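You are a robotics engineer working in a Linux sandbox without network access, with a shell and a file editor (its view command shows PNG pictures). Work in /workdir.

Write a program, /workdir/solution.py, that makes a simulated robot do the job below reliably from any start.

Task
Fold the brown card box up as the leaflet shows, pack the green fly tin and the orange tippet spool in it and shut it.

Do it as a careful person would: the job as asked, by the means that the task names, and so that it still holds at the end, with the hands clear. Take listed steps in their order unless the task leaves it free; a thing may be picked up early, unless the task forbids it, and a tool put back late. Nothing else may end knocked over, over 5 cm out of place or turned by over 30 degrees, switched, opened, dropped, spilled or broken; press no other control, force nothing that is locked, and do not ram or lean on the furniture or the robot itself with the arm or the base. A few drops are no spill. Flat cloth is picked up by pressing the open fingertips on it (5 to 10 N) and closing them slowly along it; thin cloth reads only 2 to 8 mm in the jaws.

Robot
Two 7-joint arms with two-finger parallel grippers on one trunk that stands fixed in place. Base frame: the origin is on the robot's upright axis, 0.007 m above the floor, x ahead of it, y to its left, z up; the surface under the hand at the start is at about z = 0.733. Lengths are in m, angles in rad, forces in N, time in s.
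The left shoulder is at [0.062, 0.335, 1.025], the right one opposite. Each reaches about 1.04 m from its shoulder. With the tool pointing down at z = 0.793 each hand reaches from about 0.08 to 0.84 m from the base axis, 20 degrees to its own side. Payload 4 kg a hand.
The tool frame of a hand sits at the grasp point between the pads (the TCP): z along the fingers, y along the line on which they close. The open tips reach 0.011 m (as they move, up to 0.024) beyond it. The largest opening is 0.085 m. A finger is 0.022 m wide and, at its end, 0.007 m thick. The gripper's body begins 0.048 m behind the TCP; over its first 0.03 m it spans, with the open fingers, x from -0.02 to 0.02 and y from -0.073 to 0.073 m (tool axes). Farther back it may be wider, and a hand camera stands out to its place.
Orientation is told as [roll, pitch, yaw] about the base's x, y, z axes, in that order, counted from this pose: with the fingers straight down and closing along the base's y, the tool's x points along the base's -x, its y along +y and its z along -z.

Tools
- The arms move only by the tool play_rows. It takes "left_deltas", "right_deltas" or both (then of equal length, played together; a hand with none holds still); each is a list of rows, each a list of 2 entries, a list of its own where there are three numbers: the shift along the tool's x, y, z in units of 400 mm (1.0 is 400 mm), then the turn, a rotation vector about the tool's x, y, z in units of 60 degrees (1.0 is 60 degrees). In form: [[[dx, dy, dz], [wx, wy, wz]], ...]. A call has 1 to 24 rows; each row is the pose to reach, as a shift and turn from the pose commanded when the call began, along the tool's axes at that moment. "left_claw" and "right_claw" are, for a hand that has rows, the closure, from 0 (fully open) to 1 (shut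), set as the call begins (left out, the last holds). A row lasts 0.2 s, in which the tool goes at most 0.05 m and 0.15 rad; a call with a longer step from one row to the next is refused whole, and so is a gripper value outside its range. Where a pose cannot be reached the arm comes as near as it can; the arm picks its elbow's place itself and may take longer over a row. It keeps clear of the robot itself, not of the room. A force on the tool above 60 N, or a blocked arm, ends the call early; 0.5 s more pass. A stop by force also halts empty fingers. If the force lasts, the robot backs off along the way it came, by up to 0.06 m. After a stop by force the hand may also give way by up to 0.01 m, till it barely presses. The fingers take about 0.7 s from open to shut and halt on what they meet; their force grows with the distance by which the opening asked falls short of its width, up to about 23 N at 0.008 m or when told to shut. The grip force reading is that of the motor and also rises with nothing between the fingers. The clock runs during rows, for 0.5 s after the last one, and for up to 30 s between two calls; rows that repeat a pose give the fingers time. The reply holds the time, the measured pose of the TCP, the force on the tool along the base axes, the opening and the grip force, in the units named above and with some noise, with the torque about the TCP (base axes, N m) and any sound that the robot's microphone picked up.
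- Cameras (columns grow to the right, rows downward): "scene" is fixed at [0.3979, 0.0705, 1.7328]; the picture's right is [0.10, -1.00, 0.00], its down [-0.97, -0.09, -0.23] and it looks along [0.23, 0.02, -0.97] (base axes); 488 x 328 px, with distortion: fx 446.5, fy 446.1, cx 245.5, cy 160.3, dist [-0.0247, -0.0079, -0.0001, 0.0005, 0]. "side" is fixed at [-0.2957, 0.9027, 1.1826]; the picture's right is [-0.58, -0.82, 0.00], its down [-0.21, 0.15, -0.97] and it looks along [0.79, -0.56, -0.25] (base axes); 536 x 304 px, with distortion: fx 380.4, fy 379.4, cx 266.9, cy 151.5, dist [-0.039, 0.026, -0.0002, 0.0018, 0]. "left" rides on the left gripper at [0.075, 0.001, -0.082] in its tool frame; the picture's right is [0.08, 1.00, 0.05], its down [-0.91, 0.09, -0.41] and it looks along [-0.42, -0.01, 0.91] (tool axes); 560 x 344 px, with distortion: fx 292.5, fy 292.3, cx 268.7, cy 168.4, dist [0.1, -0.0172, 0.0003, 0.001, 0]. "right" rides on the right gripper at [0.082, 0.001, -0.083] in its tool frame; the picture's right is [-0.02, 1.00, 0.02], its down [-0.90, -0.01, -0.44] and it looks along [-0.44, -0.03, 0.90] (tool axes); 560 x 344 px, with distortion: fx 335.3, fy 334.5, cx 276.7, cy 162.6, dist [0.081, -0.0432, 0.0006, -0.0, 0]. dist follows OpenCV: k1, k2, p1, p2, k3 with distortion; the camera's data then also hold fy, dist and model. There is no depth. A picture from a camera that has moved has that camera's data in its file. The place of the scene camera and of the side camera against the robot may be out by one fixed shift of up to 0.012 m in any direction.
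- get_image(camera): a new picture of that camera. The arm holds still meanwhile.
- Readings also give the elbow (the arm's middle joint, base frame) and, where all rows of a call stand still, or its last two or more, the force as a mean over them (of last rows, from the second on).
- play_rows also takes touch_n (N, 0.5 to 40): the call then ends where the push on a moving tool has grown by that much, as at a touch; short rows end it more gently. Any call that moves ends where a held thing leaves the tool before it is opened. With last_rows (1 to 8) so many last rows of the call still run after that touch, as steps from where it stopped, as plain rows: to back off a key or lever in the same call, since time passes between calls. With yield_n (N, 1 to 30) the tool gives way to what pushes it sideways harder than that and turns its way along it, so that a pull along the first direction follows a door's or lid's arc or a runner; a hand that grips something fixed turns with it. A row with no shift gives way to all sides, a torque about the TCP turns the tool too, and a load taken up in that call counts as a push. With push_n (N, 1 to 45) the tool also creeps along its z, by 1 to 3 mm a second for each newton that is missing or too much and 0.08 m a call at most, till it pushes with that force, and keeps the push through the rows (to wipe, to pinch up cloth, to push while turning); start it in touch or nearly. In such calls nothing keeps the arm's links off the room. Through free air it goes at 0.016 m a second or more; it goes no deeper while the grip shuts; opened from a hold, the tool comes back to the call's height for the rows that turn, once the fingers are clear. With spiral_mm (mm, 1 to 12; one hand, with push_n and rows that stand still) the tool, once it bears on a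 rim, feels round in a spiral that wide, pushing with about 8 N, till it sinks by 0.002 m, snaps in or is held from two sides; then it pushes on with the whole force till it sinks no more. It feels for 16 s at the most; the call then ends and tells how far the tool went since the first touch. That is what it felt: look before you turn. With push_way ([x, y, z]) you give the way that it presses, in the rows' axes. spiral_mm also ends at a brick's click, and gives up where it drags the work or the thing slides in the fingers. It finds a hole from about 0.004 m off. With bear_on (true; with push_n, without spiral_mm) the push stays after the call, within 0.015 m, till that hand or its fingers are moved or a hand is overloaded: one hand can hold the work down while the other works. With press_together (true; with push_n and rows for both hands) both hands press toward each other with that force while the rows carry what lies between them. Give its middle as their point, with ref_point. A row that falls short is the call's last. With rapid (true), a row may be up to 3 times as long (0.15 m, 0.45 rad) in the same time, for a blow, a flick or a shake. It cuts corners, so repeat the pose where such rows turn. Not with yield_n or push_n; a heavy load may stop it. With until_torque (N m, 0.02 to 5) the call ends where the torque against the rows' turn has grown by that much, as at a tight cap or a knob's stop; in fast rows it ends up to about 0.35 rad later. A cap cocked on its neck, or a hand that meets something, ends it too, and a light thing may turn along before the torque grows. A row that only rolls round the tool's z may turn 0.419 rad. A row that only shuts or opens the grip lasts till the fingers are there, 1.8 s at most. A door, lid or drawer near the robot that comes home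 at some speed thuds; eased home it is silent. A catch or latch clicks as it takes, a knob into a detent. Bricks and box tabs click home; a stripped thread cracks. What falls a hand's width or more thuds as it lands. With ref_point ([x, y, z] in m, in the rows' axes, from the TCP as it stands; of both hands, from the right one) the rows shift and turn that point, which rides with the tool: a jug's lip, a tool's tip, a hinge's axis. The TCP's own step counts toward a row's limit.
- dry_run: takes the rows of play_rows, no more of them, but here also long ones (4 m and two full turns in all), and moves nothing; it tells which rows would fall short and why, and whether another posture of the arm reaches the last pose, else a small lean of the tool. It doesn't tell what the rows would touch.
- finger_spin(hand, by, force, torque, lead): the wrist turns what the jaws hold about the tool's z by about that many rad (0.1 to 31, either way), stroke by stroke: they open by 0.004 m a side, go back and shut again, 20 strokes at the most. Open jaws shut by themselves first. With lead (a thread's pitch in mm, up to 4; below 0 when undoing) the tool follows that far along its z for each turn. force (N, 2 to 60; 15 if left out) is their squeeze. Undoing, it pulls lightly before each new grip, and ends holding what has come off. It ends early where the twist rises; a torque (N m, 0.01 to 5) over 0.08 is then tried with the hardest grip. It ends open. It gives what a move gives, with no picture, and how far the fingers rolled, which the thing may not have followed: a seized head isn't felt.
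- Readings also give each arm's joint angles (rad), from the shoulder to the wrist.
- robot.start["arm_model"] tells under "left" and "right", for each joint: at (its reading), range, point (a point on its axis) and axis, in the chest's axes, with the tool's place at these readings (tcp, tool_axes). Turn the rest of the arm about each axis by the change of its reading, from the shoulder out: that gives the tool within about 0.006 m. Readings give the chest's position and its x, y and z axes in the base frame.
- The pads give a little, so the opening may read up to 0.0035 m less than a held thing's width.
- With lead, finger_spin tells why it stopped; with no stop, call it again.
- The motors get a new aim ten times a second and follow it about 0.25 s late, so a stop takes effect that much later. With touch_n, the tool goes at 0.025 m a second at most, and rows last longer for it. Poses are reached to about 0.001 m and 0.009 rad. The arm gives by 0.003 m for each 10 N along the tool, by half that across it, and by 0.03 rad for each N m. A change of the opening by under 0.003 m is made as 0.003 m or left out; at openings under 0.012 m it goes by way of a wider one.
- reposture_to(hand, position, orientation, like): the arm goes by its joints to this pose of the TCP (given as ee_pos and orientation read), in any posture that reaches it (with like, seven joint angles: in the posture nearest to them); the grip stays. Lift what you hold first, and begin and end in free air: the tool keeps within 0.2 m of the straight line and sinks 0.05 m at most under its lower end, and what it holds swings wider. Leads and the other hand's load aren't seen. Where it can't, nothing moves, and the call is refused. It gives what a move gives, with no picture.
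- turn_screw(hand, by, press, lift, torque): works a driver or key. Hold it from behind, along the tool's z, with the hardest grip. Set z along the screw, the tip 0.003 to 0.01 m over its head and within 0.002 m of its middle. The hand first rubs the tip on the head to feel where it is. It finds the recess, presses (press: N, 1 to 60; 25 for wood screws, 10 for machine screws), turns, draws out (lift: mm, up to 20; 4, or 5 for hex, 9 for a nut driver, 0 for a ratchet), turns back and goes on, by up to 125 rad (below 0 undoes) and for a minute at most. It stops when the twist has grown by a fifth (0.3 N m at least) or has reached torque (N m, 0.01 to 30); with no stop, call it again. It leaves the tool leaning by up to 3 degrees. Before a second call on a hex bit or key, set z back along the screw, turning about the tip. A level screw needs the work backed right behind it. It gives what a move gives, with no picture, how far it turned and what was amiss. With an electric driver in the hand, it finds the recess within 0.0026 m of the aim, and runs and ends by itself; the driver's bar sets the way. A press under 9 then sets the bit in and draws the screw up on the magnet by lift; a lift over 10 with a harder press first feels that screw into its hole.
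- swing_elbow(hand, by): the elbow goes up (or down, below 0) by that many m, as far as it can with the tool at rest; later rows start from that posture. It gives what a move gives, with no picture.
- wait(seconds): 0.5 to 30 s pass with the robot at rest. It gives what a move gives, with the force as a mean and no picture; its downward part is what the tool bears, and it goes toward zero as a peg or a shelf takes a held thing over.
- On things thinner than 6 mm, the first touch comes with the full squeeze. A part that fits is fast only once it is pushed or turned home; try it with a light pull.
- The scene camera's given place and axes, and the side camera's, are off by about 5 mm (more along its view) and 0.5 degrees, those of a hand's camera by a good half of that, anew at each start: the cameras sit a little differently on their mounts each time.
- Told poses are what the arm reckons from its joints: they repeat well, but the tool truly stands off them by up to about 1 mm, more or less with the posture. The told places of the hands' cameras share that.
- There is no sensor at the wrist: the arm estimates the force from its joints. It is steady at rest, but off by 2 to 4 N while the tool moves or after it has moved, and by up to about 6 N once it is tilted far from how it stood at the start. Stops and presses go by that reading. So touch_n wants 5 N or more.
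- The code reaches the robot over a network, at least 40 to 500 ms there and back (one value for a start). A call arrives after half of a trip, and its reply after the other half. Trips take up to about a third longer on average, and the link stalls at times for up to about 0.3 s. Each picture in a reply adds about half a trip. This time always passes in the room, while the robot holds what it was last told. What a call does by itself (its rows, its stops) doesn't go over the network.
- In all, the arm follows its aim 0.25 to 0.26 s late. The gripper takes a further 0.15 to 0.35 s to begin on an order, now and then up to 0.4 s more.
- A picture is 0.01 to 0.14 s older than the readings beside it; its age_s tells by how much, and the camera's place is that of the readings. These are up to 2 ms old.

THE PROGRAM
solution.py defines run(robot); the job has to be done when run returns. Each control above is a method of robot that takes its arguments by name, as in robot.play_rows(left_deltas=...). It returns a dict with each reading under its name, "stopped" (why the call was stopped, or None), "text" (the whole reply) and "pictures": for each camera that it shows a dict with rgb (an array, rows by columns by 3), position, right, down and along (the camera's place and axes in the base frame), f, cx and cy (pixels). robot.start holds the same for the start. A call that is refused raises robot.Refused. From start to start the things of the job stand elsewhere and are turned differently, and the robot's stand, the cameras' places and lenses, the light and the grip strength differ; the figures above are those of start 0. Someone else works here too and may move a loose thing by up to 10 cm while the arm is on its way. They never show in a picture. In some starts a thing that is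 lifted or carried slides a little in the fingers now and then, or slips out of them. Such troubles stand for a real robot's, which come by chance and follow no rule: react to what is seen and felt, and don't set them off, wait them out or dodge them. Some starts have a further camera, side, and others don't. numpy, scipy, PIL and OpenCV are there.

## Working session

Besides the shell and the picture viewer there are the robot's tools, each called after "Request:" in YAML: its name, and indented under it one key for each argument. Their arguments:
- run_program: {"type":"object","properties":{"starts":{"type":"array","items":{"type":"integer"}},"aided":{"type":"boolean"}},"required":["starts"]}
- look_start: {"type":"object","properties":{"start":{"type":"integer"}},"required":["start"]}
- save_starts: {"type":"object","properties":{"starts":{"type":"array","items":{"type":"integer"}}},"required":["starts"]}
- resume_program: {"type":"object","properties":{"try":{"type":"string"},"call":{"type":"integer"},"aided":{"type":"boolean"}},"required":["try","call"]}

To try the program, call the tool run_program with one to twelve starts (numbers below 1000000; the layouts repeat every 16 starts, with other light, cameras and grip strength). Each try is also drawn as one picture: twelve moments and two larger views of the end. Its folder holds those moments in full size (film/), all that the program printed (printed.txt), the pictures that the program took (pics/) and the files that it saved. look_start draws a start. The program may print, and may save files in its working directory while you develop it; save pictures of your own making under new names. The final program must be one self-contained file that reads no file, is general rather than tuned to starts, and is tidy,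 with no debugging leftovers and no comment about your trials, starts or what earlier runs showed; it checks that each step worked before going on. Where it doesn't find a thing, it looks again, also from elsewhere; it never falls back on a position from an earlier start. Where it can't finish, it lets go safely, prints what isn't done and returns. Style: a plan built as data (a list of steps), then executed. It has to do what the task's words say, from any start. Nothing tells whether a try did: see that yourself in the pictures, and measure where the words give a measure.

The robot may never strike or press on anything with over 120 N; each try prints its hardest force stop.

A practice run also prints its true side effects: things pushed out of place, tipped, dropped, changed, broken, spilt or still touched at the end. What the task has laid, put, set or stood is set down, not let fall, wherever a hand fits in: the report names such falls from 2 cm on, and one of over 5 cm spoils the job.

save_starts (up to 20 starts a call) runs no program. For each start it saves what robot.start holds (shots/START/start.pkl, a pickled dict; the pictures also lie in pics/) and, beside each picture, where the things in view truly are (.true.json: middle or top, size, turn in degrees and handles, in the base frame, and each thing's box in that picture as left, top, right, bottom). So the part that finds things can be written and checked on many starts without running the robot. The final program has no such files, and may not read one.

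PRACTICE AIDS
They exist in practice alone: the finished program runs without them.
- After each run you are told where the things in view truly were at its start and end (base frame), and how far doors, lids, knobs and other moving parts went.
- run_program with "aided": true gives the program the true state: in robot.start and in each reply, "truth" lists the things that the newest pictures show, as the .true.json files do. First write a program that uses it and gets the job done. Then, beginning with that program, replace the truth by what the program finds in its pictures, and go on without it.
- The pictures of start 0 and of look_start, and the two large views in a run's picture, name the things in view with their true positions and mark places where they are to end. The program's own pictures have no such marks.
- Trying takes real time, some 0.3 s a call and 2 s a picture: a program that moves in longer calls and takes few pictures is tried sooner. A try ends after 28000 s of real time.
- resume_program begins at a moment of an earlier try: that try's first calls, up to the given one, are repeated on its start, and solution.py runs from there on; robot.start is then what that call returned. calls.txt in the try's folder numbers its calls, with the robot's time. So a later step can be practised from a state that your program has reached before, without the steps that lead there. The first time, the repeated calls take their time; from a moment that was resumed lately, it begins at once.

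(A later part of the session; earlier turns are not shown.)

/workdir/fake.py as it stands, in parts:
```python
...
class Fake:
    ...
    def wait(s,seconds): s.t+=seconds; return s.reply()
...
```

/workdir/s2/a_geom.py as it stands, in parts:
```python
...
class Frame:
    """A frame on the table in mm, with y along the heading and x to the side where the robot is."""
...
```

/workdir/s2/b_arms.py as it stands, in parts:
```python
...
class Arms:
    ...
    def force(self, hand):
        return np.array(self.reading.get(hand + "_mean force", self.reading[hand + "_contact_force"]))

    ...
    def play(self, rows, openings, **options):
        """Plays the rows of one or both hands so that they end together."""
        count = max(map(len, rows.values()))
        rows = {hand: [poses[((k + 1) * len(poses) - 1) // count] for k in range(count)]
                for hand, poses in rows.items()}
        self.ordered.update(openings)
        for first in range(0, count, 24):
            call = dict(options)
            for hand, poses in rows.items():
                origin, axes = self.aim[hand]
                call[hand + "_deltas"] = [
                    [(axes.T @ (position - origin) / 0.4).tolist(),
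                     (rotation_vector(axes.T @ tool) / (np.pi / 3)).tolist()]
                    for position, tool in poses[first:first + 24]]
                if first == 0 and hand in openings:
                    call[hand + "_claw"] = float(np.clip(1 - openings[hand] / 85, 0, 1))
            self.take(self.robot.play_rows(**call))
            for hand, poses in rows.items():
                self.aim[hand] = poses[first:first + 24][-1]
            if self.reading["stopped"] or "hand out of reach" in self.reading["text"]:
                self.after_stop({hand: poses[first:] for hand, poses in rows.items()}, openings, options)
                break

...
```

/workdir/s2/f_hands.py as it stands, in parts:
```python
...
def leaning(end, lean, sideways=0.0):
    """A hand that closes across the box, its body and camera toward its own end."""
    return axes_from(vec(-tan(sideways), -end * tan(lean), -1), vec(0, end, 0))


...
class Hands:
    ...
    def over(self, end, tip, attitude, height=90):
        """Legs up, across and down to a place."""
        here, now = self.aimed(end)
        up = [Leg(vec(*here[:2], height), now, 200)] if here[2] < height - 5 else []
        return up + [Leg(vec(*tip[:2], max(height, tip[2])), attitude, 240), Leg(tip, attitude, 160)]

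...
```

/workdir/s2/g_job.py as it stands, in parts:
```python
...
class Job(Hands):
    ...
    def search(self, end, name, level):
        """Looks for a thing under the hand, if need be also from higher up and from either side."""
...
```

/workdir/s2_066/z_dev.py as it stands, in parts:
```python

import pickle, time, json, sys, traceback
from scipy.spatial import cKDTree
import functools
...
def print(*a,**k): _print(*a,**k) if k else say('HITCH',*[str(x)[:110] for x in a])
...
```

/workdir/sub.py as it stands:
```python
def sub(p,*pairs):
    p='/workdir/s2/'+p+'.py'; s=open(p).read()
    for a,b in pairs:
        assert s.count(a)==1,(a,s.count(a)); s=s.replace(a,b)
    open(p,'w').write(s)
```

```bash
cd /workdir && cat > solution.py <<'E'
def run(robot):
    print("\n".join(l for l in robot.start["text"].split("\n") if not any(k in l for k in ("elbow","chest","allow","joint","moment","grasp","width"))))
E
sed -n 160,201p runs/067_start76/calls.txt | sed 's/play_rows//' | tr '\n' ';'; echo; grep -h "heard" runs/0[4-6]*/log.txt | sed 's/.*s \([a-z_]*\):.*heard/\1 heard/' | sort | uniq -c
```

```text
160 309.8 s ;161 310.1 s get_image;162 310.5 s get_image;163 312.9 s ;164 315.5 s ;165 316.8 s ;166 318.6 s ;167 320.4 s ;168 321.7 s ;169 323.1 s ;170 324.4 s ;171 325.6 s ;172 326.6 s ;173 327.6 s ;174 328.5 s ;175 329.6 s ;176 330.8 s ;177 331.7 s ;178 332.7 s ;179 334.1 s ;180 335.2 s ;181 336.2 s ;182 337.4 s ;183 338.5 s ;184 339.7 s ;185 340.9 s ;186 342.0 s ;187 343.2 s ;188 344.4 s ;189 346.1 s ;190 347.9 s ;191 351.1 s ;192 353.8 s wait;193 355.0 s ;194 358.2 s ;195 360.9 s wait;196 362.1 s ;197 365.5 s ;198 368.3 s wait;199 369.4 s ;200 370.8 s ;201 372.9 s ;
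      1 draw_tabs heard: click, click
     46 lock_inner_wall heard: click, click
      2 roll_front heard: click, click
```

Request:
resume_program:
  try: "067_start76"
  call: 188

```text
start 76: the program ran to its end; ended at 344 s after 0 calls; force stops 0; side effects: swap box is still touched; swap box inner is still touched; picture: runs/071_start76/film.png
truly, at the start (base frame, m): brown card box middle [0.487, 0.263, 0.744], turned 163.0 degrees; green fly tin middle [0.521, 0.589, 0.751], turned 91.0 degrees; brown card box inside top [0.487, 0.262, 0.745], turned 163.0 degrees; orange tippet spool middle [0.611, -0.15, 0.751], turned -93.0 degrees; orange t-shirt middle [0.671, -0.455, 0.77], its own corners (two of the hem, then the upper outer ends) [[0.604, -0.337, 0.744], [0.671, -0.555, 0.744], [0.761, -0.434, 0.746], [0.7, -0.371, 0.743]], the middle of its top edge [0.752, -0.466, 0.755], 18% lying open; brown card box inner wall middle [0.531, 0.41, 0.744], turned to 0.0 degrees (shut 90.0, open 0.0); brown card box right front ear middle [0.399, 0.384, 0.744], turned to -0.0 degrees (shut 90.0, open 0.0); brown card box wall top middle [0.522, 0.381, 0.744], turned to -0.0 degrees (shut 90.0, open 0.0); brown card box front wall middle [0.513, 0.351, 0.744], turned to -0.0 degrees (shut 90.0, open 0.0); brown card box right side middle [0.373, 0.297, 0.744], turned to -0.0 degrees (shut 90.0, open 0.0); folded blue t-shirt middle [0.701, -0.723, 0.773], turned -81.0 degrees; brown card box left front ear middle [0.627, 0.316, 0.744], turned to -0.0 degrees (shut 90.0, open 0.0); folded blue t-shirt middle [0.709, -0.729, 0.752]
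truly, at the end (base frame, m): brown card box middle [0.477, 0.191, 0.744], turned -180.0 degrees; green fly tin middle [0.521, 0.589, 0.751], turned 91.0 degrees; brown card box inside top [0.477, 0.189, 0.746], turned -180.0 degrees; orange tippet spool middle [0.611, -0.15, 0.751], turned -93.0 degrees; brown card box inner wall middle [0.477, 0.249, 0.774], turned to 108.7 degrees (shut 90.0, open 0.0); brown card box front wall middle [0.477, 0.255, 0.772], turned to 89.9 degrees (shut 90.0, open 0.0); brown card box wall top middle [0.477, 0.252, 0.801], turned to 71.4 degrees (shut 90.0, open 0.0); brown card box back wall middle [0.477, 0.099, 0.744], turned to 0.3 degrees (shut 90.0, open 0.0); brown card box right back ear middle [0.415, 0.13, 0.771], turned to 89.7 degrees (shut 90.0, open 0.0); brown card box right front ear middle [0.415, 0.252, 0.772], turned to 89.6 degrees (shut 90.0, open 0.0); brown card box left back ear middle [0.539, 0.129, 0.771], turned to 88.2 degrees (shut 90.0, open 0.0); brown card box left front ear middle [0.539, 0.252, 0.772], turned to 89.6 degrees (shut 90.0, open 0.0); brown card box right side middle [0.385, 0.191, 0.772], turned to 90.0 degrees (shut 90.0, open 0.0); brown card box left side middle [0.568, 0.191, 0.772], turned to 90.0 degrees (shut 90.0, open 0.0); brown card box lid middle [0.477, 0.013, 0.744], turned to -0.0 degrees (shut 90.0, open 0.0); brown card box right lid wing middle [0.37, 0.01, 0.744], turned to 0.1 degrees (shut 90.0, open 0.0)
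truly, parts that move: brown card box inner wall turns from 90 (shut) to 0 (open) degrees: 0 at the start, -0.7 to 109 on the way, 108.7 at the end; brown card box right front ear turns from 90 (shut) to 0 (open) degrees: -0 at the start, -24.6 to 155.9 on the way, 89.6 at the end; brown card box wall top turns from 90 (shut) to 0 (open) degrees: -0 at the start, -0.1 to 97.2 on the way, 71.4 at the end; brown card box front wall turns from 90 (shut) to 0 (open) degrees: -0 at the start, -0 to 91.7 on the way, 89.9 at the end; brown card box right side turns from 90 (shut) to 0 (open) degrees: -0 at the start, -0 to 145.1 on the way, 90 at the end; brown card box left front ear turns from 90 (shut) to 0 (open) degrees: -0 at the start, -27.9 to 150.2 on the way, 89.6 at the end; brown card box right back ear turns from 90 (shut) to 0 (open) degrees: 0 at the start, -24.5 to 152.5 on the way, 89.7 at the end; brown card box left side turns from 90 (shut) to 0 (open) degrees: -0 at the start, -0 to 146.9 on the way, 90 at the end
clock: 344.4
left_ee_pos: [0.4752, 0.2337, 0.7772]
left_orientation: [0.003, 0.12, -1.576]
left_contact_force: [1.3, -18.1, -3.8]
right_ee_pos: [0.4756, 0.1342, 0.771]
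right_orientation: [-0.033, -0.483, 1.597]
right_contact_force: [-1.2, 13.7, 32.8]
```

Request:
resume_program:
  try: "067_start76"
  call: 191

```text
start 76: the program ran to its end; ended at 351 s after 0 calls; force stops 0; side effects: swap box is still touched; swap box inner is still touched; picture: runs/072_start76/film.png
truly, at the start (base frame, m): brown card box middle [0.487, 0.263, 0.744], turned 163.0 degrees; green fly tin middle [0.521, 0.589, 0.751], turned 91.0 degrees; brown card box inside top [0.487, 0.262, 0.745], turned 163.0 degrees; orange tippet spool middle [0.611, -0.15, 0.751], turned -93.0 degrees; orange t-shirt middle [0.671, -0.455, 0.77], its own corners (two of the hem, then the upper outer ends) [[0.604, -0.337, 0.744], [0.671, -0.555, 0.744], [0.761, -0.434, 0.746], [0.7, -0.371, 0.743]], the middle of its top edge [0.752, -0.466, 0.755], 18% lying open; brown card box inner wall middle [0.531, 0.41, 0.744], turned to 0.0 degrees (shut 90.0, open 0.0); brown card box right front ear middle [0.399, 0.384, 0.744], turned to -0.0 degrees (shut 90.0, open 0.0); brown card box wall top middle [0.522, 0.381, 0.744], turned to -0.0 degrees (shut 90.0, open 0.0); brown card box front wall middle [0.513, 0.351, 0.744], turned to -0.0 degrees (shut 90.0, open 0.0); brown card box right side middle [0.373, 0.297, 0.744], turned to -0.0 degrees (shut 90.0, open 0.0); folded blue t-shirt middle [0.701, -0.723, 0.773], turned -81.0 degrees; brown card box left front ear middle [0.627, 0.316, 0.744], turned to -0.0 degrees (shut 90.0, open 0.0); folded blue t-shirt middle [0.709, -0.729, 0.752]
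truly, at the end (base frame, m): brown card box middle [0.477, 0.191, 0.744], turned -180.0 degrees; green fly tin middle [0.521, 0.589, 0.751], turned 91.0 degrees; brown card box inside top [0.477, 0.189, 0.745], turned -180.0 degrees; orange tippet spool middle [0.611, -0.15, 0.751], turned -93.0 degrees; brown card box wall top middle [0.477, 0.252, 0.8], turned to 78.8 degrees (shut 90.0, open 0.0); brown card box inner wall middle [0.477, 0.248, 0.773], turned to 100.3 degrees (shut 90.0, open 0.0); brown card box front wall middle [0.477, 0.255, 0.772], turned to 89.6 degrees (shut 90.0, open 0.0); brown card box back wall middle [0.477, 0.099, 0.744], turned to 0.0 degrees (shut 90.0, open 0.0); brown card box right back ear middle [0.415, 0.13, 0.771], turned to 89.7 degrees (shut 90.0, open 0.0); brown card box left back ear middle [0.539, 0.13, 0.771], turned to 88.2 degrees (shut 90.0, open 0.0); brown card box right side middle [0.385, 0.191, 0.772], turned to 89.9 degrees (shut 90.0, open 0.0); brown card box left side middle [0.568, 0.191, 0.772], turned to 90.0 degrees (shut 90.0, open 0.0); brown card box lid middle [0.477, 0.013, 0.744], turned to -0.0 degrees (shut 90.0, open 0.0); brown card box right lid wing middle [0.37, 0.01, 0.744], turned to 0.1 degrees (shut 90.0, open 0.0); brown card box left lid wing middle [0.584, 0.01, 0.744], turned to 0.0 degrees (shut 90.0, open 0.0); brown card box lid flap middle [0.477, -0.069, 0.744], turned to 0.0 degrees (shut 90.0, open 0.0)
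truly, parts that move: brown card box inner wall turns from 90 (shut) to 0 (open) degrees: 0 at the start, 0 to 108.8 on the way, 100.3 at the end; brown card box right front ear turns from 90 (shut) to 0 (open) degrees: -0 at the start, -0 to -0 on the way, -0 at the end; brown card box wall top turns from 90 (shut) to 0 (open) degrees: -0 at the start, -0 to 78.8 on the way, 78.8 at the end; brown card box front wall turns from 90 (shut) to 0 (open) degrees: -0 at the start, -0 to 89.9 on the way, 89.6 at the end; brown card box right side turns from 90 (shut) to 0 (open) degrees: -0 at the start, -0 to 90 on the way, 89.9 at the end; brown card box left front ear turns from 90 (shut) to 0 (open) degrees: -0 at the start, -0 to -0 on the way, -0 at the end; brown card box back wall turns from 90 (shut) to 0 (open) degrees: 0.3 at the start, 0 to 0.3 on the way, 0 at the end; brown card box right back ear turns from 90 (shut) to 0 (open) degrees: 89.7 at the start, 89.7 to 89.7 on the way, 89.7 at the end
clock: 351.1
left_ee_pos: [0.4756, 0.2372, 0.8112]
left_orientation: [-0.002, -0.091, -1.567]
left_contact_force: [0.6, -3.4, 1.7]
right_ee_pos: [0.4757, 0.1348, 0.771]
right_orientation: [-0.023, -0.453, 1.581]
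right_contact_force: [-0.9, -0.3, 26.6]
```

```bash
cd /workdir && ./F >/dev/null; python3 - <<'E'
import glob,re
for f in sorted(glob.glob('runs/0[4-6]*/log.txt')):
    if f<'runs/046': continue
    b=None
    for l in open(f):
        m=re.search(r'box\[([^\]]*)\]',l)
        if m: b=[float(x) for x in m[1].split()]
        m=re.search(r'lock_inner_wall: F\[([^\]]*)\]f\[([^\]]*)\]',l)
        if m and b:
            p=[float(x) for x in m[1].split()]
            if 40<p[2]<60 and p[1]<-42: print(f.split('/')[1],'true y %.1f'%(p[1]-b[1]),'z',p[2],'f',m[2],re.findall(r'WT=\d+|click',l))
E
```

```text
046_start11 true y -47.5 z 56.4 f 5 -2 23 ['WT=94', 'click', 'click']
046_start13 true y -46.5 z 57.0 f 8 2 22 ['WT=94', 'click', 'click']
046_start14 true y -47.2 z 57.3 f 7 -2 25 ['WT=94', 'click', 'click']
046_start16 true y -48.0 z 56.6 f 8 -4 19 ['WT=90', 'click', 'click']
046_start4 true y -47.0 z 57.2 f 10 -1 28 ['WT=94', 'click', 'click']
046_start7 true y -49.0 z 57.0 f 6 -1 22 ['WT=90', 'click', 'click']
046_start8 true y -48.9 z 57.4 f 6 -3 22 ['WT=88', 'click', 'click']
047_start0 true y -47.1 z 57.6 f 6 -4 22 ['WT=92', 'click', 'click']
047_start1 true y -48.6 z 58.1 f 7 -1 24 ['WT=90', 'click', 'click']
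047_start10 true y -48.1 z 58.6 f 6 -7 28 ['WT=94', 'click', 'click']
047_start12 true y -47.5 z 58.3 f 6 -3 30 []
047_start12 true y -48.6 z 59.7 f 6 -3 30 []
047_start12 true y -48.0 z 59.5 f 8 -0 35 []
047_start12 true y -48.3 z 59.8 f 11 -1 41 []
047_start12 true y -47.9 z 59.7 f 10 -2 38 []
047_start12 true y -46.9 z 58.1 f 6 1 40 []
047_start12 true y -48.4 z 59.4 f 11 -3 51 []
047_start12 true y -48.6 z 59.5 f 13 -2 44 []
047_start12 true y -47.7 z 57.9 f 10 -1 50 []
047_start15 true y -48.4 z 57.5 f 9 -2 24 ['WT=90', 'click', 'click']
047_start15 true y -48.0 z 57.2 f 11 -3 29 []
047_start15 true y -47.9 z 57.1 f 12 -5 35 ['WT=94']
047_start2 true y -49.5 z 57.0 f 8 0 28 ['WT=90', 'click', 'click']
047_start5 true y -46.5 z 57.2 f 7 -2 26 ['WT=94', 'click', 'click']
047_start9 true y -49.0 z 58.2 f 8 -2 32 ['WT=90', 'click', 'click']
048_start12 true y -47.1 z 57.1 f 5 -2 28 ['WT=94', 'click', 'click']
048_start17 true y -47.8 z 56.9 f 6 -3 23 ['WT=91', 'click', 'click']
048_start19 true y -47.1 z 57.0 f 10 -3 20 ['WT=93', 'click', 'click']
048_start20 true y -46.1 z 55.3 f 5 -1 26 ['WT=94', 'click', 'click']
048_start22 true y -48.0 z 55.5 f 5 -2 23 ['WT=94', 'click', 'click']
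048_start23 true y -48.1 z 56.7 f 8 -1 24 ['WT=94', 'click', 'click']
048_start24 true y -49.3 z 56.8 f 9 -3 21 ['WT=90', 'click', 'click']
048_start31 true y -47.5 z 57.2 f 5 -2 21 ['WT=90', 'click', 'click']
049_start18 true y -48.1 z 57.2 f 7 1 29 ['WT=94', 'click', 'click']
049_start21 true y -48.3 z 57.0 f 8 -2 28 ['WT=93', 'click', 'click']
049_start25 true y -45.9 z 55.2 f 3 1 21 ['WT=94', 'click', 'click']
049_start26 true y -47.9 z 56.2 f 5 -2 26 ['WT=94', 'click', 'click']
049_start27 true y -48.2 z 57.9 f 9 -3 28 ['WT=94', 'click', 'click']
049_start29 true y -48.7 z 57.3 f 7 -1 27 ['WT=90', 'click', 'click']
049_start30 true y -48.4 z 56.8 f 8 -4 25 ['WT=94', 'click', 'click']
049_start32 true y -46.5 z 57.5 f 9 -2 26 ['WT=94', 'click', 'click']
052_start28 true y -46.3 z 55.1 f 7 -0 25 ['WT=94', 'click', 'click']
052_start32 true y -46.6 z 58.0 f 5 -3 23 ['WT=92', 'click', 'click']
052_start33 true y -47.6 z 57.3 f 7 -1 24 ['WT=94', 'click', 'click']
052_start33 true y -47.7 z 57.4 f 10 -4 30 []
052_start34 true y -47.8 z 57.1 f 8 -0 33 ['WT=94', 'click', 'click']
052_start35 true y -48.6 z 56.9 f 8 -3 21 ['WT=90']
052_start36 true y -46.8 z 57.0 f 7 1 30 ['WT=94', 'click', 'click']
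052_start37 true y -47.6 z 57.6 f 7 -2 25 ['WT=94', 'click', 'click']
052_start37 true y -49.1 z 57.4 f 8 -7 34 []
052_start38 true y -48.0 z 58.2 f 7 -3 29 ['WT=93', 'click', 'click']
065_start1 true y -49.7 z 58.3 f 8 -2 24 ['WT=89', 'click', 'click']
065_start13 true y -45.9 z 55.3 f 7 0 20 ['WT=95', 'click', 'click']
065_start4 true y -47.1 z 57.2 f 8 3 27 ['WT=94', 'click', 'click']
065_start8 true y -48.1 z 57.5 f 6 -4 24 ['WT=88', 'click', 'click']
```

```bash
cd /workdir && python3 - <<'E'
from sub import sub
sub('g_job',('''        for x in (0, -48, 48):
            if x == 0 or self.arms.clicks < 2:
                above = Leg(vec(x, -50, 70), leaning(FRONT, 5), 100)
                press = Leg(vec(x, -50, 43 - 4 * self.attempt), above.attitude, 15)
                self.go(FRONT, *self.over(FRONT, above.tip, above.attitude, 70), press)
                self.arms.wait(2)
                self.go(FRONT, above)
''','''        self.press_tabs()
'''),('''    def lock_inner_wall(self):
''','''    def press_tabs(self):
        """Presses along the inner wall's top, a little farther out where the fingers slide past it."""
        y = -50
        for x in (0, 0, -48, 48):
            above = Leg(vec(x, y, 70), leaning(FRONT, 5), 100)
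            press = Leg(vec(x, y, 43 - 4 * self.attempt), above.attitude, 15)
            self.go(FRONT, *self.over(FRONT, above.tip, above.attitude, 70), press)
            self.arms.wait(2)
            if self.force(FRONT)[2] < 10:
                y -= 4
            self.go(FRONT, above)
            if self.arms.clicks >= 2:
                return

    def lock_inner_wall(self):
'''))
E
./F; python3 fake.py 0 | tail -1; ./B
```

```text
unused ['across', 'at_wing', 'carried', 'cost', 'draw', 'flaws', 'leg', 'merit', 'misses', 'path_cost', 'place_cost', 'pushing', 'room', 'run', 'spanning', 'succeeds', 'unpack', 'views_from']
-- 0 t=618 calls=318
```

Request:
run_program:
  starts: [79,76,71,69]

```text
start 79: the program ran to its end; ended at 714 s after 355 calls; force stops 0; side effects: none; picture: runs/073_start79/film.png
truly, at the start (base frame, m): brown card box middle [0.599, -0.155, 0.746], turned 128.0 degrees; green fly tin middle [0.783, 0.121, 0.752], turned -67.0 degrees; brown card box inside top [0.598, -0.156, 0.747], turned 128.0 degrees; orange tippet spool middle [0.7, -0.493, 0.753], turned -88.0 degrees; brown card box left lid wing middle [0.524, -0.352, 0.746], turned to 0.0 degrees (shut 90.0, open 0.0); brown card box lid middle [0.46, -0.266, 0.746], turned to -0.0 degrees (shut 90.0, open 0.0); brown card box left back ear middle [0.603, -0.305, 0.746], turned to 0.0 degrees (shut 90.0, open 0.0); brown card box lid flap middle [0.396, -0.317, 0.746], turned to 0.0 degrees (shut 90.0, open 0.0); brown card box back wall middle [0.528, -0.212, 0.746], turned to -0.0 degrees (shut 90.0, open 0.0); brown card box right lid wing middle [0.391, -0.184, 0.746], turned to 0.0 degrees (shut 90.0, open 0.0); brown card box left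 side middle [0.674, -0.249, 0.746], turned to -0.0 degrees (shut 90.0, open 0.0); brown card box right back ear middle [0.455, -0.118, 0.746], turned to 0.0 degrees (shut 90.0, open 0.0); brown card box right side middle [0.525, -0.062, 0.746], turned to 0.0 degrees (shut 90.0, open 0.0); brown card box left front ear middle [0.744, -0.193, 0.746], turned to -0.0 degrees (shut 90.0, open 0.0); brown card box front wall middle [0.671, -0.098, 0.746], turned to -0.0 degrees (shut 90.0, open 0.0); brown card box wall top middle [0.696, -0.079, 0.746], turned to -0.0 degrees (shut 90.0, open 0.0)
truly, at the end (base frame, m): brown card box middle [0.579, -0.046, 0.746], turned 171.0 degrees; green fly tin middle [0.624, -0.058, 0.755], turned 81.0 degrees; brown card box inside top [0.579, -0.048, 0.747], turned 171.0 degrees; orange tippet spool middle [0.552, -0.045, 0.756], turned -89.0 degrees; brown card box wall top middle [0.588, 0.014, 0.801], turned to 89.8 degrees (shut 90.0, open 0.0); brown card box front wall middle [0.589, 0.018, 0.773], turned to 89.5 degrees (shut 90.0, open 0.0); brown card box lid flap middle [0.587, 0.006, 0.778], turned to 87.8 degrees (shut 90.0, open 0.0); brown card box back wall middle [0.569, -0.11, 0.773], turned to 87.7 degrees (shut 90.0, open 0.0); brown card box inner wall middle [0.588, 0.011, 0.774], turned to 89.5 degrees (shut 90.0, open 0.0); brown card box right front ear middle [0.527, 0.024, 0.773], turned to 89.6 degrees (shut 90.0, open 0.0); brown card box left front ear middle [0.65, 0.004, 0.773], turned to 89.6 degrees (shut 90.0, open 0.0); brown card box left back ear middle [0.631, -0.116, 0.773], turned to 89.5 degrees (shut 90.0, open 0.0); brown card box right back ear middle [0.508, -0.096, 0.773], turned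 to 89.5 degrees (shut 90.0, open 0.0); brown card box lid middle [0.578, -0.053, 0.801], turned to 91.9 degrees (shut 90.0, open 0.0); brown card box left lid wing middle [0.662, -0.063, 0.781], turned to 95.0 degrees (shut 90.0, open 0.0); brown card box right lid wing middle [0.493, -0.036, 0.781], turned to 92.1 degrees (shut 90.0, open 0.0)
truly, parts that move: brown card box left lid wing turns from 90 (shut) to 0 (open) degrees: 0 at the start, 0 to 160.5 on the way, 95 at the end; brown card box lid turns from 90 (shut) to 0 (open) degrees: -0 at the start, -0.4 to 91.9 on the way, 91.9 at the end; brown card box left back ear turns from 90 (shut) to 0 (open) degrees: 0 at the start, -27.9 to 151.3 on the way, 89.5 at the end; brown card box lid flap turns from 90 (shut) to 0 (open) degrees: 0 at the start, 0 to 114.9 on the way, 87.8 at the end; brown card box back wall turns from 90 (shut) to 0 (open) degrees: -0 at the start, -0.1 to 90.5 on the way, 87.7 at the end; brown card box right lid wing turns from 90 (shut) to 0 (open) degrees: 0 at the start, 0 to 162.6 on the way, 92.1 at the end; brown card box left side turns from 90 (shut) to 0 (open) degrees: -0 at the start, -0 to 146.7 on the way, 89.9 at the end; brown card box right back ear turns from 90 (shut) to 0 (open) degrees: 0 at the start, -27.9 to 151.9 on the way, 89.5 at the end

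start 76: the program ran to its end; ended at 635 s after 341 calls; force stops 0; side effects: none; picture: runs/073_start76/film.png
truly, at the start (base frame, m): brown card box middle [0.487, 0.263, 0.744], turned 163.0 degrees; green fly tin middle [0.521, 0.589, 0.751], turned 91.0 degrees; brown card box inside top [0.487, 0.262, 0.745], turned 163.0 degrees; orange tippet spool middle [0.611, -0.15, 0.751], turned -93.0 degrees; orange t-shirt middle [0.671, -0.455, 0.77], its own corners (two of the hem, then the upper outer ends) [[0.604, -0.337, 0.744], [0.671, -0.555, 0.744], [0.761, -0.434, 0.746], [0.7, -0.371, 0.743]], the middle of its top edge [0.752, -0.466, 0.755], 18% lying open; brown card box inner wall middle [0.531, 0.41, 0.744], turned to 0.0 degrees (shut 90.0, open 0.0); brown card box right front ear middle [0.399, 0.384, 0.744], turned to -0.0 degrees (shut 90.0, open 0.0); brown card box wall top middle [0.522, 0.381, 0.744], turned to -0.0 degrees (shut 90.0, open 0.0); brown card box front wall middle [0.513, 0.351, 0.744], turned to -0.0 degrees (shut 90.0, open 0.0); brown card box right side middle [0.373, 0.297, 0.744], turned to -0.0 degrees (shut 90.0, open 0.0); folded blue t-shirt middle [0.701, -0.723, 0.773], turned -81.0 degrees; brown card box left front ear middle [0.627, 0.316, 0.744], turned to -0.0 degrees (shut 90.0, open 0.0); folded blue t-shirt middle [0.709, -0.729, 0.752]
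truly, at the end (base frame, m): brown card box middle [0.475, 0.187, 0.744], turned 180.0 degrees; green fly tin middle [0.522, 0.182, 0.754], turned 91.0 degrees; brown card box inside top [0.475, 0.185, 0.745], turned 180.0 degrees; orange tippet spool middle [0.448, 0.183, 0.754], turned -94.0 degrees; brown card box wall top middle [0.475, 0.248, 0.799], turned to 94.5 degrees (shut 90.0, open 0.0); brown card box lid flap middle [0.475, 0.239, 0.778], turned to 88.3 degrees (shut 90.0, open 0.0); brown card box front wall middle [0.475, 0.251, 0.772], turned to 89.5 degrees (shut 90.0, open 0.0); brown card box back wall middle [0.474, 0.121, 0.772], turned to 87.6 degrees (shut 90.0, open 0.0); brown card box inner wall middle [0.475, 0.244, 0.771], turned to 84.7 degrees (shut 90.0, open 0.0); brown card box right front ear middle [0.413, 0.248, 0.772], turned to 89.6 degrees (shut 90.0, open 0.0); brown card box left front ear middle [0.537, 0.247, 0.771], turned to 89.6 degrees (shut 90.0, open 0.0); brown card box left back ear middle [0.536, 0.125, 0.771], turned to 89.5 degrees (shut 90.0, open 0.0); brown card box lid middle [0.475, 0.179, 0.8], turned to 91.4 degrees (shut 90.0, open 0.0); brown card box right back ear middle [0.412, 0.126, 0.772], turned to 89.5 degrees (shut 90.0, open 0.0); brown card box left lid wing middle [0.56, 0.182, 0.78], turned to 93.8 degrees (shut 90.0, open 0.0); brown card box right lid wing middle [0.388, 0.183, 0.78], turned to 92.0 degrees (shut 90.0, open 0.0)
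truly, parts that move: brown card box inner wall turns from 90 (shut) to 0 (open) degrees: 0 at the start, 0 to 108.7 on the way, 84.7 at the end; brown card box right front ear turns from 90 (shut) to 0 (open) degrees: -0 at the start, -27.6 to 155.3 on the way, 89.6 at the end; brown card box wall top turns from 90 (shut) to 0 (open) degrees: -0 at the start, -0.4 to 97.2 on the way, 94.5 at the end; brown card box front wall turns from 90 (shut) to 0 (open) degrees: -0 at the start, -0 to 91.8 on the way, 89.5 at the end; brown card box right side turns from 90 (shut) to 0 (open) degrees: -0 at the start, -0 to 146.2 on the way, 89.8 at the end; brown card box left front ear turns from 90 (shut) to 0 (open) degrees: -0 at the start, -27.9 to 150.6 on the way, 89.6 at the end; brown card box right back ear turns from 90 (shut) to 0 (open) degrees: 0 at the start, -27.6 to 151.9 on the way, 89.5 at the end; brown card box left side turns from 90 (shut) to 0 (open) degrees: -0 at the start, -0 to 146.9 on the way, 90 at the end

start 71: the program ran to its end; ended at 786 s after 370 calls; force stops 0; side effects: none; picture: runs/073_start71/film.png
truly, at the start (base frame, m): brown card box middle [0.586, 0.046, 0.742], turned 174.0 degrees; green fly tin middle [0.646, 0.337, 0.748], turned -15.0 degrees; brown card box inside top [0.586, 0.044, 0.743], turned 174.0 degrees; orange tippet spool middle [0.69, -0.264, 0.748], turned -111.0 degrees; brown card box right front ear middle [0.478, 0.148, 0.742], turned to -0.0 degrees (shut 90.0, open 0.0); brown card box lid flap middle [0.557, -0.213, 0.742], turned to -0.0 degrees (shut 90.0, open 0.0); brown card box lid middle [0.566, -0.131, 0.742], turned to -0.0 degrees (shut 90.0, open 0.0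); brown card box right lid wing middle [0.46, -0.122, 0.742], turned to 0.0 degrees (shut 90.0, open 0.0); brown card box inner wall middle [0.603, 0.198, 0.742], turned to -0.0 degrees (shut 90.0, open 0.0); brown card box wall top middle [0.6, 0.168, 0.742], turned to -0.0 degrees (shut 90.0, open 0.0); brown card box front wall middle [0.597, 0.137, 0.742], turned to -0.0 degrees (shut 90.0, open 0.0); brown card box right side middle [0.468, 0.059, 0.742], turned to -0.0 degrees (shut 90.0, open 0.0); brown card box back wall middle [0.576, -0.046, 0.742], turned to -0.0 degrees (shut 90.0, open 0.0); brown card box right back ear middle [0.458, -0.031, 0.742], turned to 0.0 degrees (shut 90.0, open 0.0); brown card box left lid wing middle [0.673, -0.146, 0.742], turned to 0.0 degrees (shut 90.0, open 0.0); brown card box left back ear middle [0.694, -0.057, 0.742], turned to 0.0 degrees (shut 90.0, open 0.0)
truly, at the end (base frame, m): brown card box middle [0.545, 0.024, 0.742], turned -178.0 degrees; green fly tin middle [0.589, 0.022, 0.751], turned 94.0 degrees; brown card box inside top [0.545, 0.022, 0.743], turned -178.0 degrees; orange tippet spool middle [0.517, 0.018, 0.751], turned -112.0 degrees; brown card box wall top middle [0.542, 0.085, 0.797], turned to 92.4 degrees (shut 90.0, open 0.0); brown card box lid flap middle [0.543, 0.076, 0.776], turned to 88.4 degrees (shut 90.0, open 0.0); brown card box front wall middle [0.542, 0.088, 0.769], turned to 89.5 degrees (shut 90.0, open 0.0); brown card box back wall middle [0.547, -0.041, 0.769], turned to 87.6 degrees (shut 90.0, open 0.0); brown card box inner wall middle [0.542, 0.081, 0.769], turned to 86.9 degrees (shut 90.0, open 0.0); brown card box right front ear middle [0.48, 0.082, 0.769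], turned to 89.6 degrees (shut 90.0, open 0.0); brown card box left front ear middle [0.604, 0.087, 0.769], turned to 89.6 degrees (shut 90.0, open 0.0); brown card box right back ear middle [0.485, -0.039, 0.769], turned to 89.5 degrees (shut 90.0, open 0.0); brown card box lid middle [0.545, 0.017, 0.798], turned to 91.2 degrees (shut 90.0, open 0.0); brown card box left back ear middle [0.609, -0.035, 0.769], turned to 89.5 degrees (shut 90.0, open 0.0); brown card box right lid wing middle [0.459, 0.017, 0.778], turned to 93.5 degrees (shut 90.0, open 0.0); brown card box left lid wing middle [0.63, 0.023, 0.778], turned to 95.7 degrees (shut 90.0, open 0.0)
truly, parts that move: brown card box right front ear turns from 90 (shut) to 0 (open) degrees: -0 at the start, -27.3 to 153.8 on the way, 89.6 at the end; brown card box lid flap turns from 90 (shut) to 0 (open) degrees: -0 at the start, -0 to 114.5 on the way, 88.4 at the end; brown card box lid turns from 90 (shut) to 0 (open) degrees: -0 at the start, -0.1 to 91.2 on the way, 91.2 at the end; brown card box right lid wing turns from 90 (shut) to 0 (open) degrees: 0 at the start, 0 to 160.9 on the way, 93.5 at the end; brown card box inner wall turns from 90 (shut) to 0 (open) degrees: -0 at the start, -0 to 109.2 on the way, 86.9 at the end; brown card box wall top turns from 90 (shut) to 0 (open) degrees: -0 at the start, -0 to 97.4 on the way, 92.4 at the end; brown card box front wall turns from 90 (shut) to 0 (open) degrees: -0 at the start, -0 to 91.1 on the way, 89.5 at the end; brown card box right side turns from 90 (shut) to 0 (open) degrees: -0 at the start, -0 to 146.1 on the way, 89.9 at the end

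start 69: the program ran to its end; ended at 716 s after 385 calls; force stops 0; side effects: none; picture: runs/073_start69/film.png
truly, at the start (base frame, m): brown card box middle [0.547, -0.087, 0.748], turned 157.0 degrees; green fly tin middle [0.64, 0.276, 0.754], turned 83.0 degrees; brown card box inside top [0.547, -0.089, 0.749], turned 157.0 degrees; orange tippet spool middle [0.57, -0.399, 0.754], turned -111.0 degrees; brown card box right front ear middle [0.472, 0.042, 0.748], turned to -0.0 degrees (shut 90.0, open 0.0); brown card box inner wall middle [0.607, 0.054, 0.748], turned to -0.0 degrees (shut 90.0, open 0.0); brown card box wall top middle [0.595, 0.026, 0.748], turned to -0.0 degrees (shut 90.0, open 0.0); brown card box lid middle [0.478, -0.252, 0.748], turned to -0.0 degrees (shut 90.0, open 0.0); brown card box front wall middle [0.583, -0.003, 0.748], turned to -0.0 degrees (shut 90.0, open 0.0); brown card box left lid wing middle [0.576, -0.296, 0.748], turned to 0.0 degrees (shut 90.0, open 0.0); brown card box lid flap middle [0.447, -0.327, 0.748], turned to -0.0 degrees (shut 90.0, open 0.0); brown card box back wall middle [0.512, -0.172, 0.748], turned to -0.0 degrees (shut 90.0, open 0.0); brown card box left back ear middle [0.622, -0.216, 0.748], turned to 0.0 degrees (shut 90.0, open 0.0); brown card box right side middle [0.437, -0.041, 0.748], turned to -0.0 degrees (shut 90.0, open 0.0); brown card box right lid wing middle [0.378, -0.213, 0.748], turned to 0.0 degrees (shut 90.0, open 0.0); brown card box right back ear middle [0.403, -0.124, 0.748], turned to 0.0 degrees (shut 90.0, open 0.0)
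truly, at the end (base frame, m): brown card box middle [0.504, 0.03, 0.748], turned 178.0 degrees; green fly tin middle [0.549, 0.024, 0.757], turned 89.0 degrees; brown card box inside top [0.504, 0.028, 0.749], turned 178.0 degrees; orange tippet spool middle [0.477, 0.026, 0.757], turned -111.0 degrees; brown card box wall top middle [0.506, 0.091, 0.803], turned to 94.0 degrees (shut 90.0, open 0.0); brown card box front wall middle [0.507, 0.094, 0.776], turned to 89.5 degrees (shut 90.0, open 0.0); brown card box lid flap middle [0.506, 0.083, 0.781], turned to 88.1 degrees (shut 90.0, open 0.0); brown card box back wall middle [0.502, -0.035, 0.776], turned to 87.7 degrees (shut 90.0, open 0.0); brown card box inner wall middle [0.506, 0.087, 0.775], turned to 85.3 degrees (shut 90.0, open 0.0); brown card box right front ear middle [0.444, 0.093, 0.776], turned to 89.6 degrees (shut 90.0, open 0.0); brown card box left front ear middle [0.569, 0.089, 0.776], turned to 89.6 degrees (shut 90.0, open 0.0); brown card box left back ear middle [0.565, -0.033, 0.776], turned to 89.5 degrees (shut 90.0, open 0.0); brown card box right back ear middle [0.44, -0.029, 0.776], turned to 89.5 degrees (shut 90.0, open 0.0); brown card box lid middle [0.504, 0.023, 0.804], turned to 91.6 degrees (shut 90.0, open 0.0); brown card box left lid wing middle [0.589, 0.023, 0.784], turned to 95.9 degrees (shut 90.0, open 0.0); brown card box right lid wing middle [0.418, 0.029, 0.784], turned to 91.4 degrees (shut 90.0, open 0.0)
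truly, parts that move: brown card box right front ear turns from 90 (shut) to 0 (open) degrees: -0 at the start, -27.9 to 153.5 on the way, 89.6 at the end; brown card box inner wall turns from 90 (shut) to 0 (open) degrees: -0 at the start, -0 to 109.2 on the way, 85.3 at the end; brown card box wall top turns from 90 (shut) to 0 (open) degrees: -0 at the start, -0.5 to 97.2 on the way, 94 at the end; brown card box lid turns from 90 (shut) to 0 (open) degrees: -0 at the start, -0.3 to 91.6 on the way, 91.6 at the end; brown card box front wall turns from 90 (shut) to 0 (open) degrees: -0 at the start, -0 to 92 on the way, 89.5 at the end; brown card box left lid wing turns from 90 (shut) to 0 (open) degrees: 0 at the start, 0 to 166.6 on the way, 95.9 at the end; brown card box lid flap turns from 90 (shut) to 0 (open) degrees: -0 at the start, -0 to 111.2 on the way, 88.1 at the end; brown card box back wall turns from 90 (shut) to 0 (open) degrees: -0 at the start, -0 to 90.5 on the way, 87.7 at the end
```

```bash
cd /workdir && ./F >/dev/null; ./S 073; ./V 073_start79 14 | cut -c1-170; ./V 073_start71 14 | cut -c1-170;  ./V 073_start69 16 | cut -c1-170; grep press_tabs runs/073_*/log.txt | cut -c1-150
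```

```text
-- 073_start69: [17] DONE; [17] real 1056; 
   looks/step: 10:2 11:2 
-- 073_start71: [14] HITCH tin packed: stopped in row 6 (left hand): the held thing left the tool; the commanded pose is ; [17] DONE; [17] real 1145; 
   looks/step: 14:2 
-- 073_start76: [17] DONE; [17] real 961; 
   looks/step: 
-- 073_start79: [17] DONE; [17] real 1043; 
   looks/step: 1:2 
== 14 tin packed (call 287)
#288 579s pick: B[-0.6 279.7 200.7]f[1 -2 -1] 
#289 583s get_over: F[-176.9 -197.6 60.2]f[0 1 1]w85 
   found tin left [-175 -199 74 46]
#291 589s pick: F[-175.3 -199.7 34.8]f[1 3 0]w85 
#292 591s pick: F[-174.8 -200.0 14.4]f[1 2 0]w85 
#293 593s pick: F[-175.9 -197.9 2.3]f[1 2 0]w49 
#294 595s pick: F[-175.8 -198.2 14.7]f[1 1 -0]w49 
#295 600s pack: F[-26.2 5.8 85.1]f[-1 0 0]w49 B[-0.4 279.6 199.7]f[1 -1 -1] 
#296 603s set_down: F[-26.7 6.0 12.0]f[2 0 11]w49 
#297 605s set_down: F[-26.8 6.3 13.8]f[-0 1 2]w58 
#298 607s set_down: F[-26.1 6.2 93.1]f[-2 1 0]w58 
#299 608s let_go: F[-26.6 6.7 103.6]f[-0 -0 2]w58 B[-0.9 279.5 210.0]f[2 -2 -2] 
   seen [-0.1 0.1 0.0 -0.0] FW=89 WT=91 IW=89 BW=46 flap=55 FS=91 FWi=97 FFE=89 FBE=89 NS=93 NW=93 NFE=89 NBE=89
#303 614s lies_inside: F[0.1 12.1 109.3]f[-1 -0 1]w85 
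   found tin left [-26 6 74 47]
== 15 tin moved up (call 304)
== 14 tin packed (call 275)
#276 601s pick: B[0.1 279.8 199.8]f[-1 -1 -1] 
#277 606s get_over: F[-110.2 -312.3 59.8]f[1 0 1]w85 
   found tin left [-111 -313 72 47]
#279 609s pick: F[-110.7 -312.8 33.0]f[1 -1 2]w85 
#280 611s pick: F[-110.4 -312.7 12.8]f[-0 -0 2]w85 
#281 613s pick: F[-110.7 -312.9 0.2]f[0 -1 2]w48 
#282 614s pick: F[-111.3 -312.9 12.8]f[0 -1 -1]w48 
#283 616s pack: F[-90.2 -251.3 85.4]f[-0 1 1]w22 stopped in row 6 (left hand): the held thing left the tool; the commanded pose is now the 
HITCH tin packed: stopped in row 6 (left hand): the held thing left the tool; the commanded pose is now the measured
#284 618s put_back: F[-90.2 -251.3 85.3]f[1 1 1] 
#285 620s let_go: F[-90.2 -251.4 95.6]f[1 2 -3] B[0.4 279.8 210.3]f[-0 -1 -2] 
   seen [-0.1 -0.1 0.0 0.0] FW=90 WT=89 IW=89 BW=42 lid=4 flap=53 FS=91 FWi=95 FFE=89 FBE=88 NS=91 NW=95 NFE=89 NBE=90
#291 630s lies_inside: F[0.2 10.0 109.9]f[-0 1 -1]w73 
   found tin left None
#293 632s search: F[50.3 9.5 180.3]f[-1 -0 2]w85 
   found tin left None
#295 634s search: F[-19.8 -5.9 199.9]f[1 1 0]w85 
   found tin left None
#297 640s clear_view: F[136.7 -513.3 289.5]f[-2 -0 1]w85 
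#298 643s clear_view: B[174.5 542.7 276.0]f[0 -3 -3] 
   found tin scene [-95 -278 76 49]
#300 648s pick: B[0.1 280.9 200.2]f[0 -0 -1] 
#301 652s get_over: F[-95.6 -277.2 60.2]f[-1 -0 3]w85 
   found tin left [-96 -278 72 47]
#303 654s pick: F[-95.8 -278.8 32.7]f[-2 0 1]w85 
#304 656s pick: F[-95.7 -278.9 13.0]f[-2 1 0]w85 
#305 659s pick: F[-95.8 -279.0 -0.4]f[-2 1 -0]w48 
#306 660s pick: F[-95.8 -278.4 12.1]f[-3 1 -4]w48 
#307 665s pack: F[-26.3 5.0 84.5]f[-3 -0 0]w48 
#308 668s set_down: F[-26.3 4.8 5.1]f[0 1 2]w48 
#309 669s set_down: F[-26.2 4.8 5.9]f[0 1 1]w58 
#310 671s set_down: F[-25.7 5.0 90.7]f[0 2 -1]w58 
#311 673s let_go: F[-25.7 5.2 100.7]f[-0 0 -1]w58 B[0.6 280.6 209.1]f[0 -0 -1] 
   seen [-0.1 0.3 0.0 -0.0] FW=90 WT=89 IW=89 BW=42 lid=4 flap=53 FS=91 FWi=95 FFE=89 FBE=88 NS=91 NW=95 NFE=89 NBE=90
#315 679s lies_inside: F[-0.4 9.4 109.6]f[0 0 1]w85 
   found tin left [-25 4 73 47]
== 15 tin moved up (call 316)
== 16 spool packed (call 343)
#344 644s pick: F[0.1 -179.3 200.2]f[-0 2 0]w85 
#345 647s get_over: B[-74.3 423.5 59.9]f[1 0 2]w85 
   found spool right [-78 426 52 52]
#347 649s pick: B[-78.2 425.6 31.4]f[1 1 2]w85 
#348 650s pick: B[-78.2 425.7 11.6]f[-1 -0 2]w85 
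#349 652s pick: B[-78.1 425.6 -1.4]f[-1 -0 2]w53 
#350 654s pick: B[-78.1 425.6 12.9]f[-0 -0 -1]w53 
#351 659s pack: B[-74.2 28.3 102.3]f[-1 -1 0]w53 
#352 661s pack: B[26.6 5.8 85.1]f[-0 -0 1]w53 
#353 663s set_down: B[27.1 5.7 5.7]f[-1 0 3]w53 
#354 664s set_down: B[27.2 5.6 6.2]f[-1 0 2]w62 
#355 666s set_down: B[27.7 5.4 91.4]f[-0 -0 0]w62 
#356 667s let_go: F[0.6 -179.1 211.0]f[-0 2 -0]w85 B[28.4 5.8 101.3]f[-1 -0 0]w62 
   seen [-0.1 -0.1 0.0 -0.0] FW=90 WT=92 IW=89 BW=44 flap=54 FS=91 FWi=97 FFE=89 FBE=88 NS=91 NW=92 NFE=89 NBE=89
#360 671s lies_inside: F[-0.1 9.9 110.0]f[-1 0 -0]w85 
   found spool left [27 4 53 53]
== 17 lid shut (call 361)
runs/073_start69/log.txt:#192 352s press_tabs: F[-0.2 -47.6 55.7]f[6 -0 25]  heard: click, click
runs/073_start69/log.txt:#193 354s press_tabs: 
runs/073_start69/log.txt:#194 355s press_tabs: F[0.8 -49.5 69.2]f[-1 1 0] 
runs/073_start71/log.txt:#191 412s press_tabs: F[-0.2 -48.4 57.1]f[6 -1 24]  heard: click, click
runs/073_start71/log.txt:#192 415s press_tabs: 
runs/073_start71/log.txt:#193 416s press_tabs: F[-0.0 -49.5 69.9]f[-0 2 -1] 
runs/073_start76/log.txt:#191 351s press_tabs: F[-0.8 -49.4 55.2]f[6 1 28]  heard: click, click
runs/073_start76/log.txt:#192 353s press_tabs: 
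runs/073_start76/log.txt:#193 354s press_tabs: F[0.2 -50.4 70.8]f[0 0 -0] 
runs/073_start79/log.txt:#201 396s press_tabs: F[-0.5 -48.6 58.1]f[8 -1 23]  heard: click, click
runs/073_start79/log.txt:#202 399s press_tabs: 
runs/073_start79/log.txt:#203 400s press_tabs: F[-0.2 -49.9 70.2]f[0 1 -1] 
```

```bash
cd /workdir && ./B 073_start79 14 && python3 - <<'E'
s=open('solution.py').read()
s=s.replace("\nimport pickle, time","\nRESUME['aim']=None; RESUME['opening']['left']=85; RESUME['job']['frame']=Frame(vec(0.581,-0.048,RESUME['job']['frame'].origin[2]),RESUME['job']['frame'].heading)\nimport pickle, time",1)
open('solution.py','w').write(s)
E
```

```text
== 14 tin packed (call 287)
```

Request:
resume_program:
  try: "067_start79"
  call: 293

```text
start 79: the program ran to its end; ended at 775 s after 102 calls; force stops 0; side effects: none; picture: runs/074_start79/film.png
truly, at the start (base frame, m): brown card box middle [0.599, -0.155, 0.746], turned 128.0 degrees; green fly tin middle [0.783, 0.121, 0.752], turned -67.0 degrees; brown card box inside top [0.598, -0.156, 0.747], turned 128.0 degrees; orange tippet spool middle [0.7, -0.493, 0.753], turned -88.0 degrees; brown card box left lid wing middle [0.524, -0.352, 0.746], turned to 0.0 degrees (shut 90.0, open 0.0); brown card box lid middle [0.46, -0.266, 0.746], turned to -0.0 degrees (shut 90.0, open 0.0); brown card box left back ear middle [0.603, -0.305, 0.746], turned to 0.0 degrees (shut 90.0, open 0.0); brown card box lid flap middle [0.396, -0.317, 0.746], turned to 0.0 degrees (shut 90.0, open 0.0); brown card box back wall middle [0.528, -0.212, 0.746], turned to -0.0 degrees (shut 90.0, open 0.0); brown card box right lid wing middle [0.391, -0.184, 0.746], turned to 0.0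 degrees (shut 90.0, open 0.0); brown card box left side middle [0.674, -0.249, 0.746], turned to -0.0 degrees (shut 90.0, open 0.0); brown card box right back ear middle [0.455, -0.118, 0.746], turned to 0.0 degrees (shut 90.0, open 0.0); brown card box right side middle [0.525, -0.062, 0.746], turned to 0.0 degrees (shut 90.0, open 0.0); brown card box left front ear middle [0.744, -0.193, 0.746], turned to -0.0 degrees (shut 90.0, open 0.0); brown card box front wall middle [0.671, -0.098, 0.746], turned to -0.0 degrees (shut 90.0, open 0.0); brown card box wall top middle [0.696, -0.079, 0.746], turned to -0.0 degrees (shut 90.0, open 0.0)
truly, at the end (base frame, m): brown card box middle [0.581, -0.048, 0.746], turned 171.0 degrees; green fly tin middle [0.761, 0.185, 0.752], turned -66.0 degrees; brown card box inside top [0.58, -0.05, 0.747], turned 171.0 degrees; orange tippet spool middle [0.7, -0.493, 0.753], turned -88.0 degrees; brown card box lid flap middle [0.551, -0.229, 0.889], turned to 56.3 degrees (shut 90.0, open 0.0); brown card box lid middle [0.557, -0.192, 0.825], turned to 0.7 degrees (shut 90.0, open 0.0); brown card box right lid wing middle [0.474, -0.166, 0.842], turned to 92.0 degrees (shut 90.0, open 0.0); brown card box left lid wing middle [0.643, -0.194, 0.842], turned to 95.7 degrees (shut 90.0, open 0.0); brown card box wall top middle [0.591, 0.012, 0.801], turned to 89.7 degrees (shut 90.0, open 0.0); brown card box inner wall middle [0.59, 0.008, 0.774], turned to 89.5 degrees (shut 90.0, open 0.0); brown card box front wall middle [0.591, 0.015, 0.773], turned to 89.5 degrees (shut 90.0, open 0.0); brown card box left front ear middle [0.652, 0.002, 0.773], turned to 89.6 degrees (shut 90.0, open 0.0); brown card box left side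 middle [0.671, -0.063, 0.773], turned to 89.9 degrees (shut 90.0, open 0.0); brown card box left back ear middle [0.632, -0.12, 0.773], turned to 86.7 degrees (shut 90.0, open 0.0); brown card box right front ear middle [0.529, 0.022, 0.773], turned to 89.6 degrees (shut 90.0, open 0.0); brown card box right back ear middle [0.509, -0.098, 0.773], turned to 89.6 degrees (shut 90.0, open 0.0)
truly, parts that move: brown card box left lid wing turns from 90 (shut) to 0 (open) degrees: 0 at the start, 0 to 163.9 on the way, 95.7 at the end; brown card box lid turns from 90 (shut) to 0 (open) degrees: -0 at the start, -0.1 to 7.2 on the way, 0.7 at the end; brown card box left back ear turns from 90 (shut) to 0 (open) degrees: 0 at the start, -27.9 to 151.7 on the way, 86.7 at the end; brown card box lid flap turns from 90 (shut) to 0 (open) degrees: 0 at the start, 0 to 104.6 on the way, 56.3 at the end; brown card box back wall turns from 90 (shut) to 0 (open) degrees: -0 at the start, -0.1 to 89.9 on the way, 43.9 at the end; brown card box right lid wing turns from 90 (shut) to 0 (open) degrees: 0 at the start, 0 to 160.8 on the way, 92 at the end; brown card box left side turns from 90 (shut) to 0 (open) degrees: -0 at the start, -0 to 146.8 on the way, 89.9 at the end; brown card box right back ear turns from 90 (shut) to 0 (open) degrees: 0 at the start, -27.9 to 151.7 on the way, 89.6 at the end
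```

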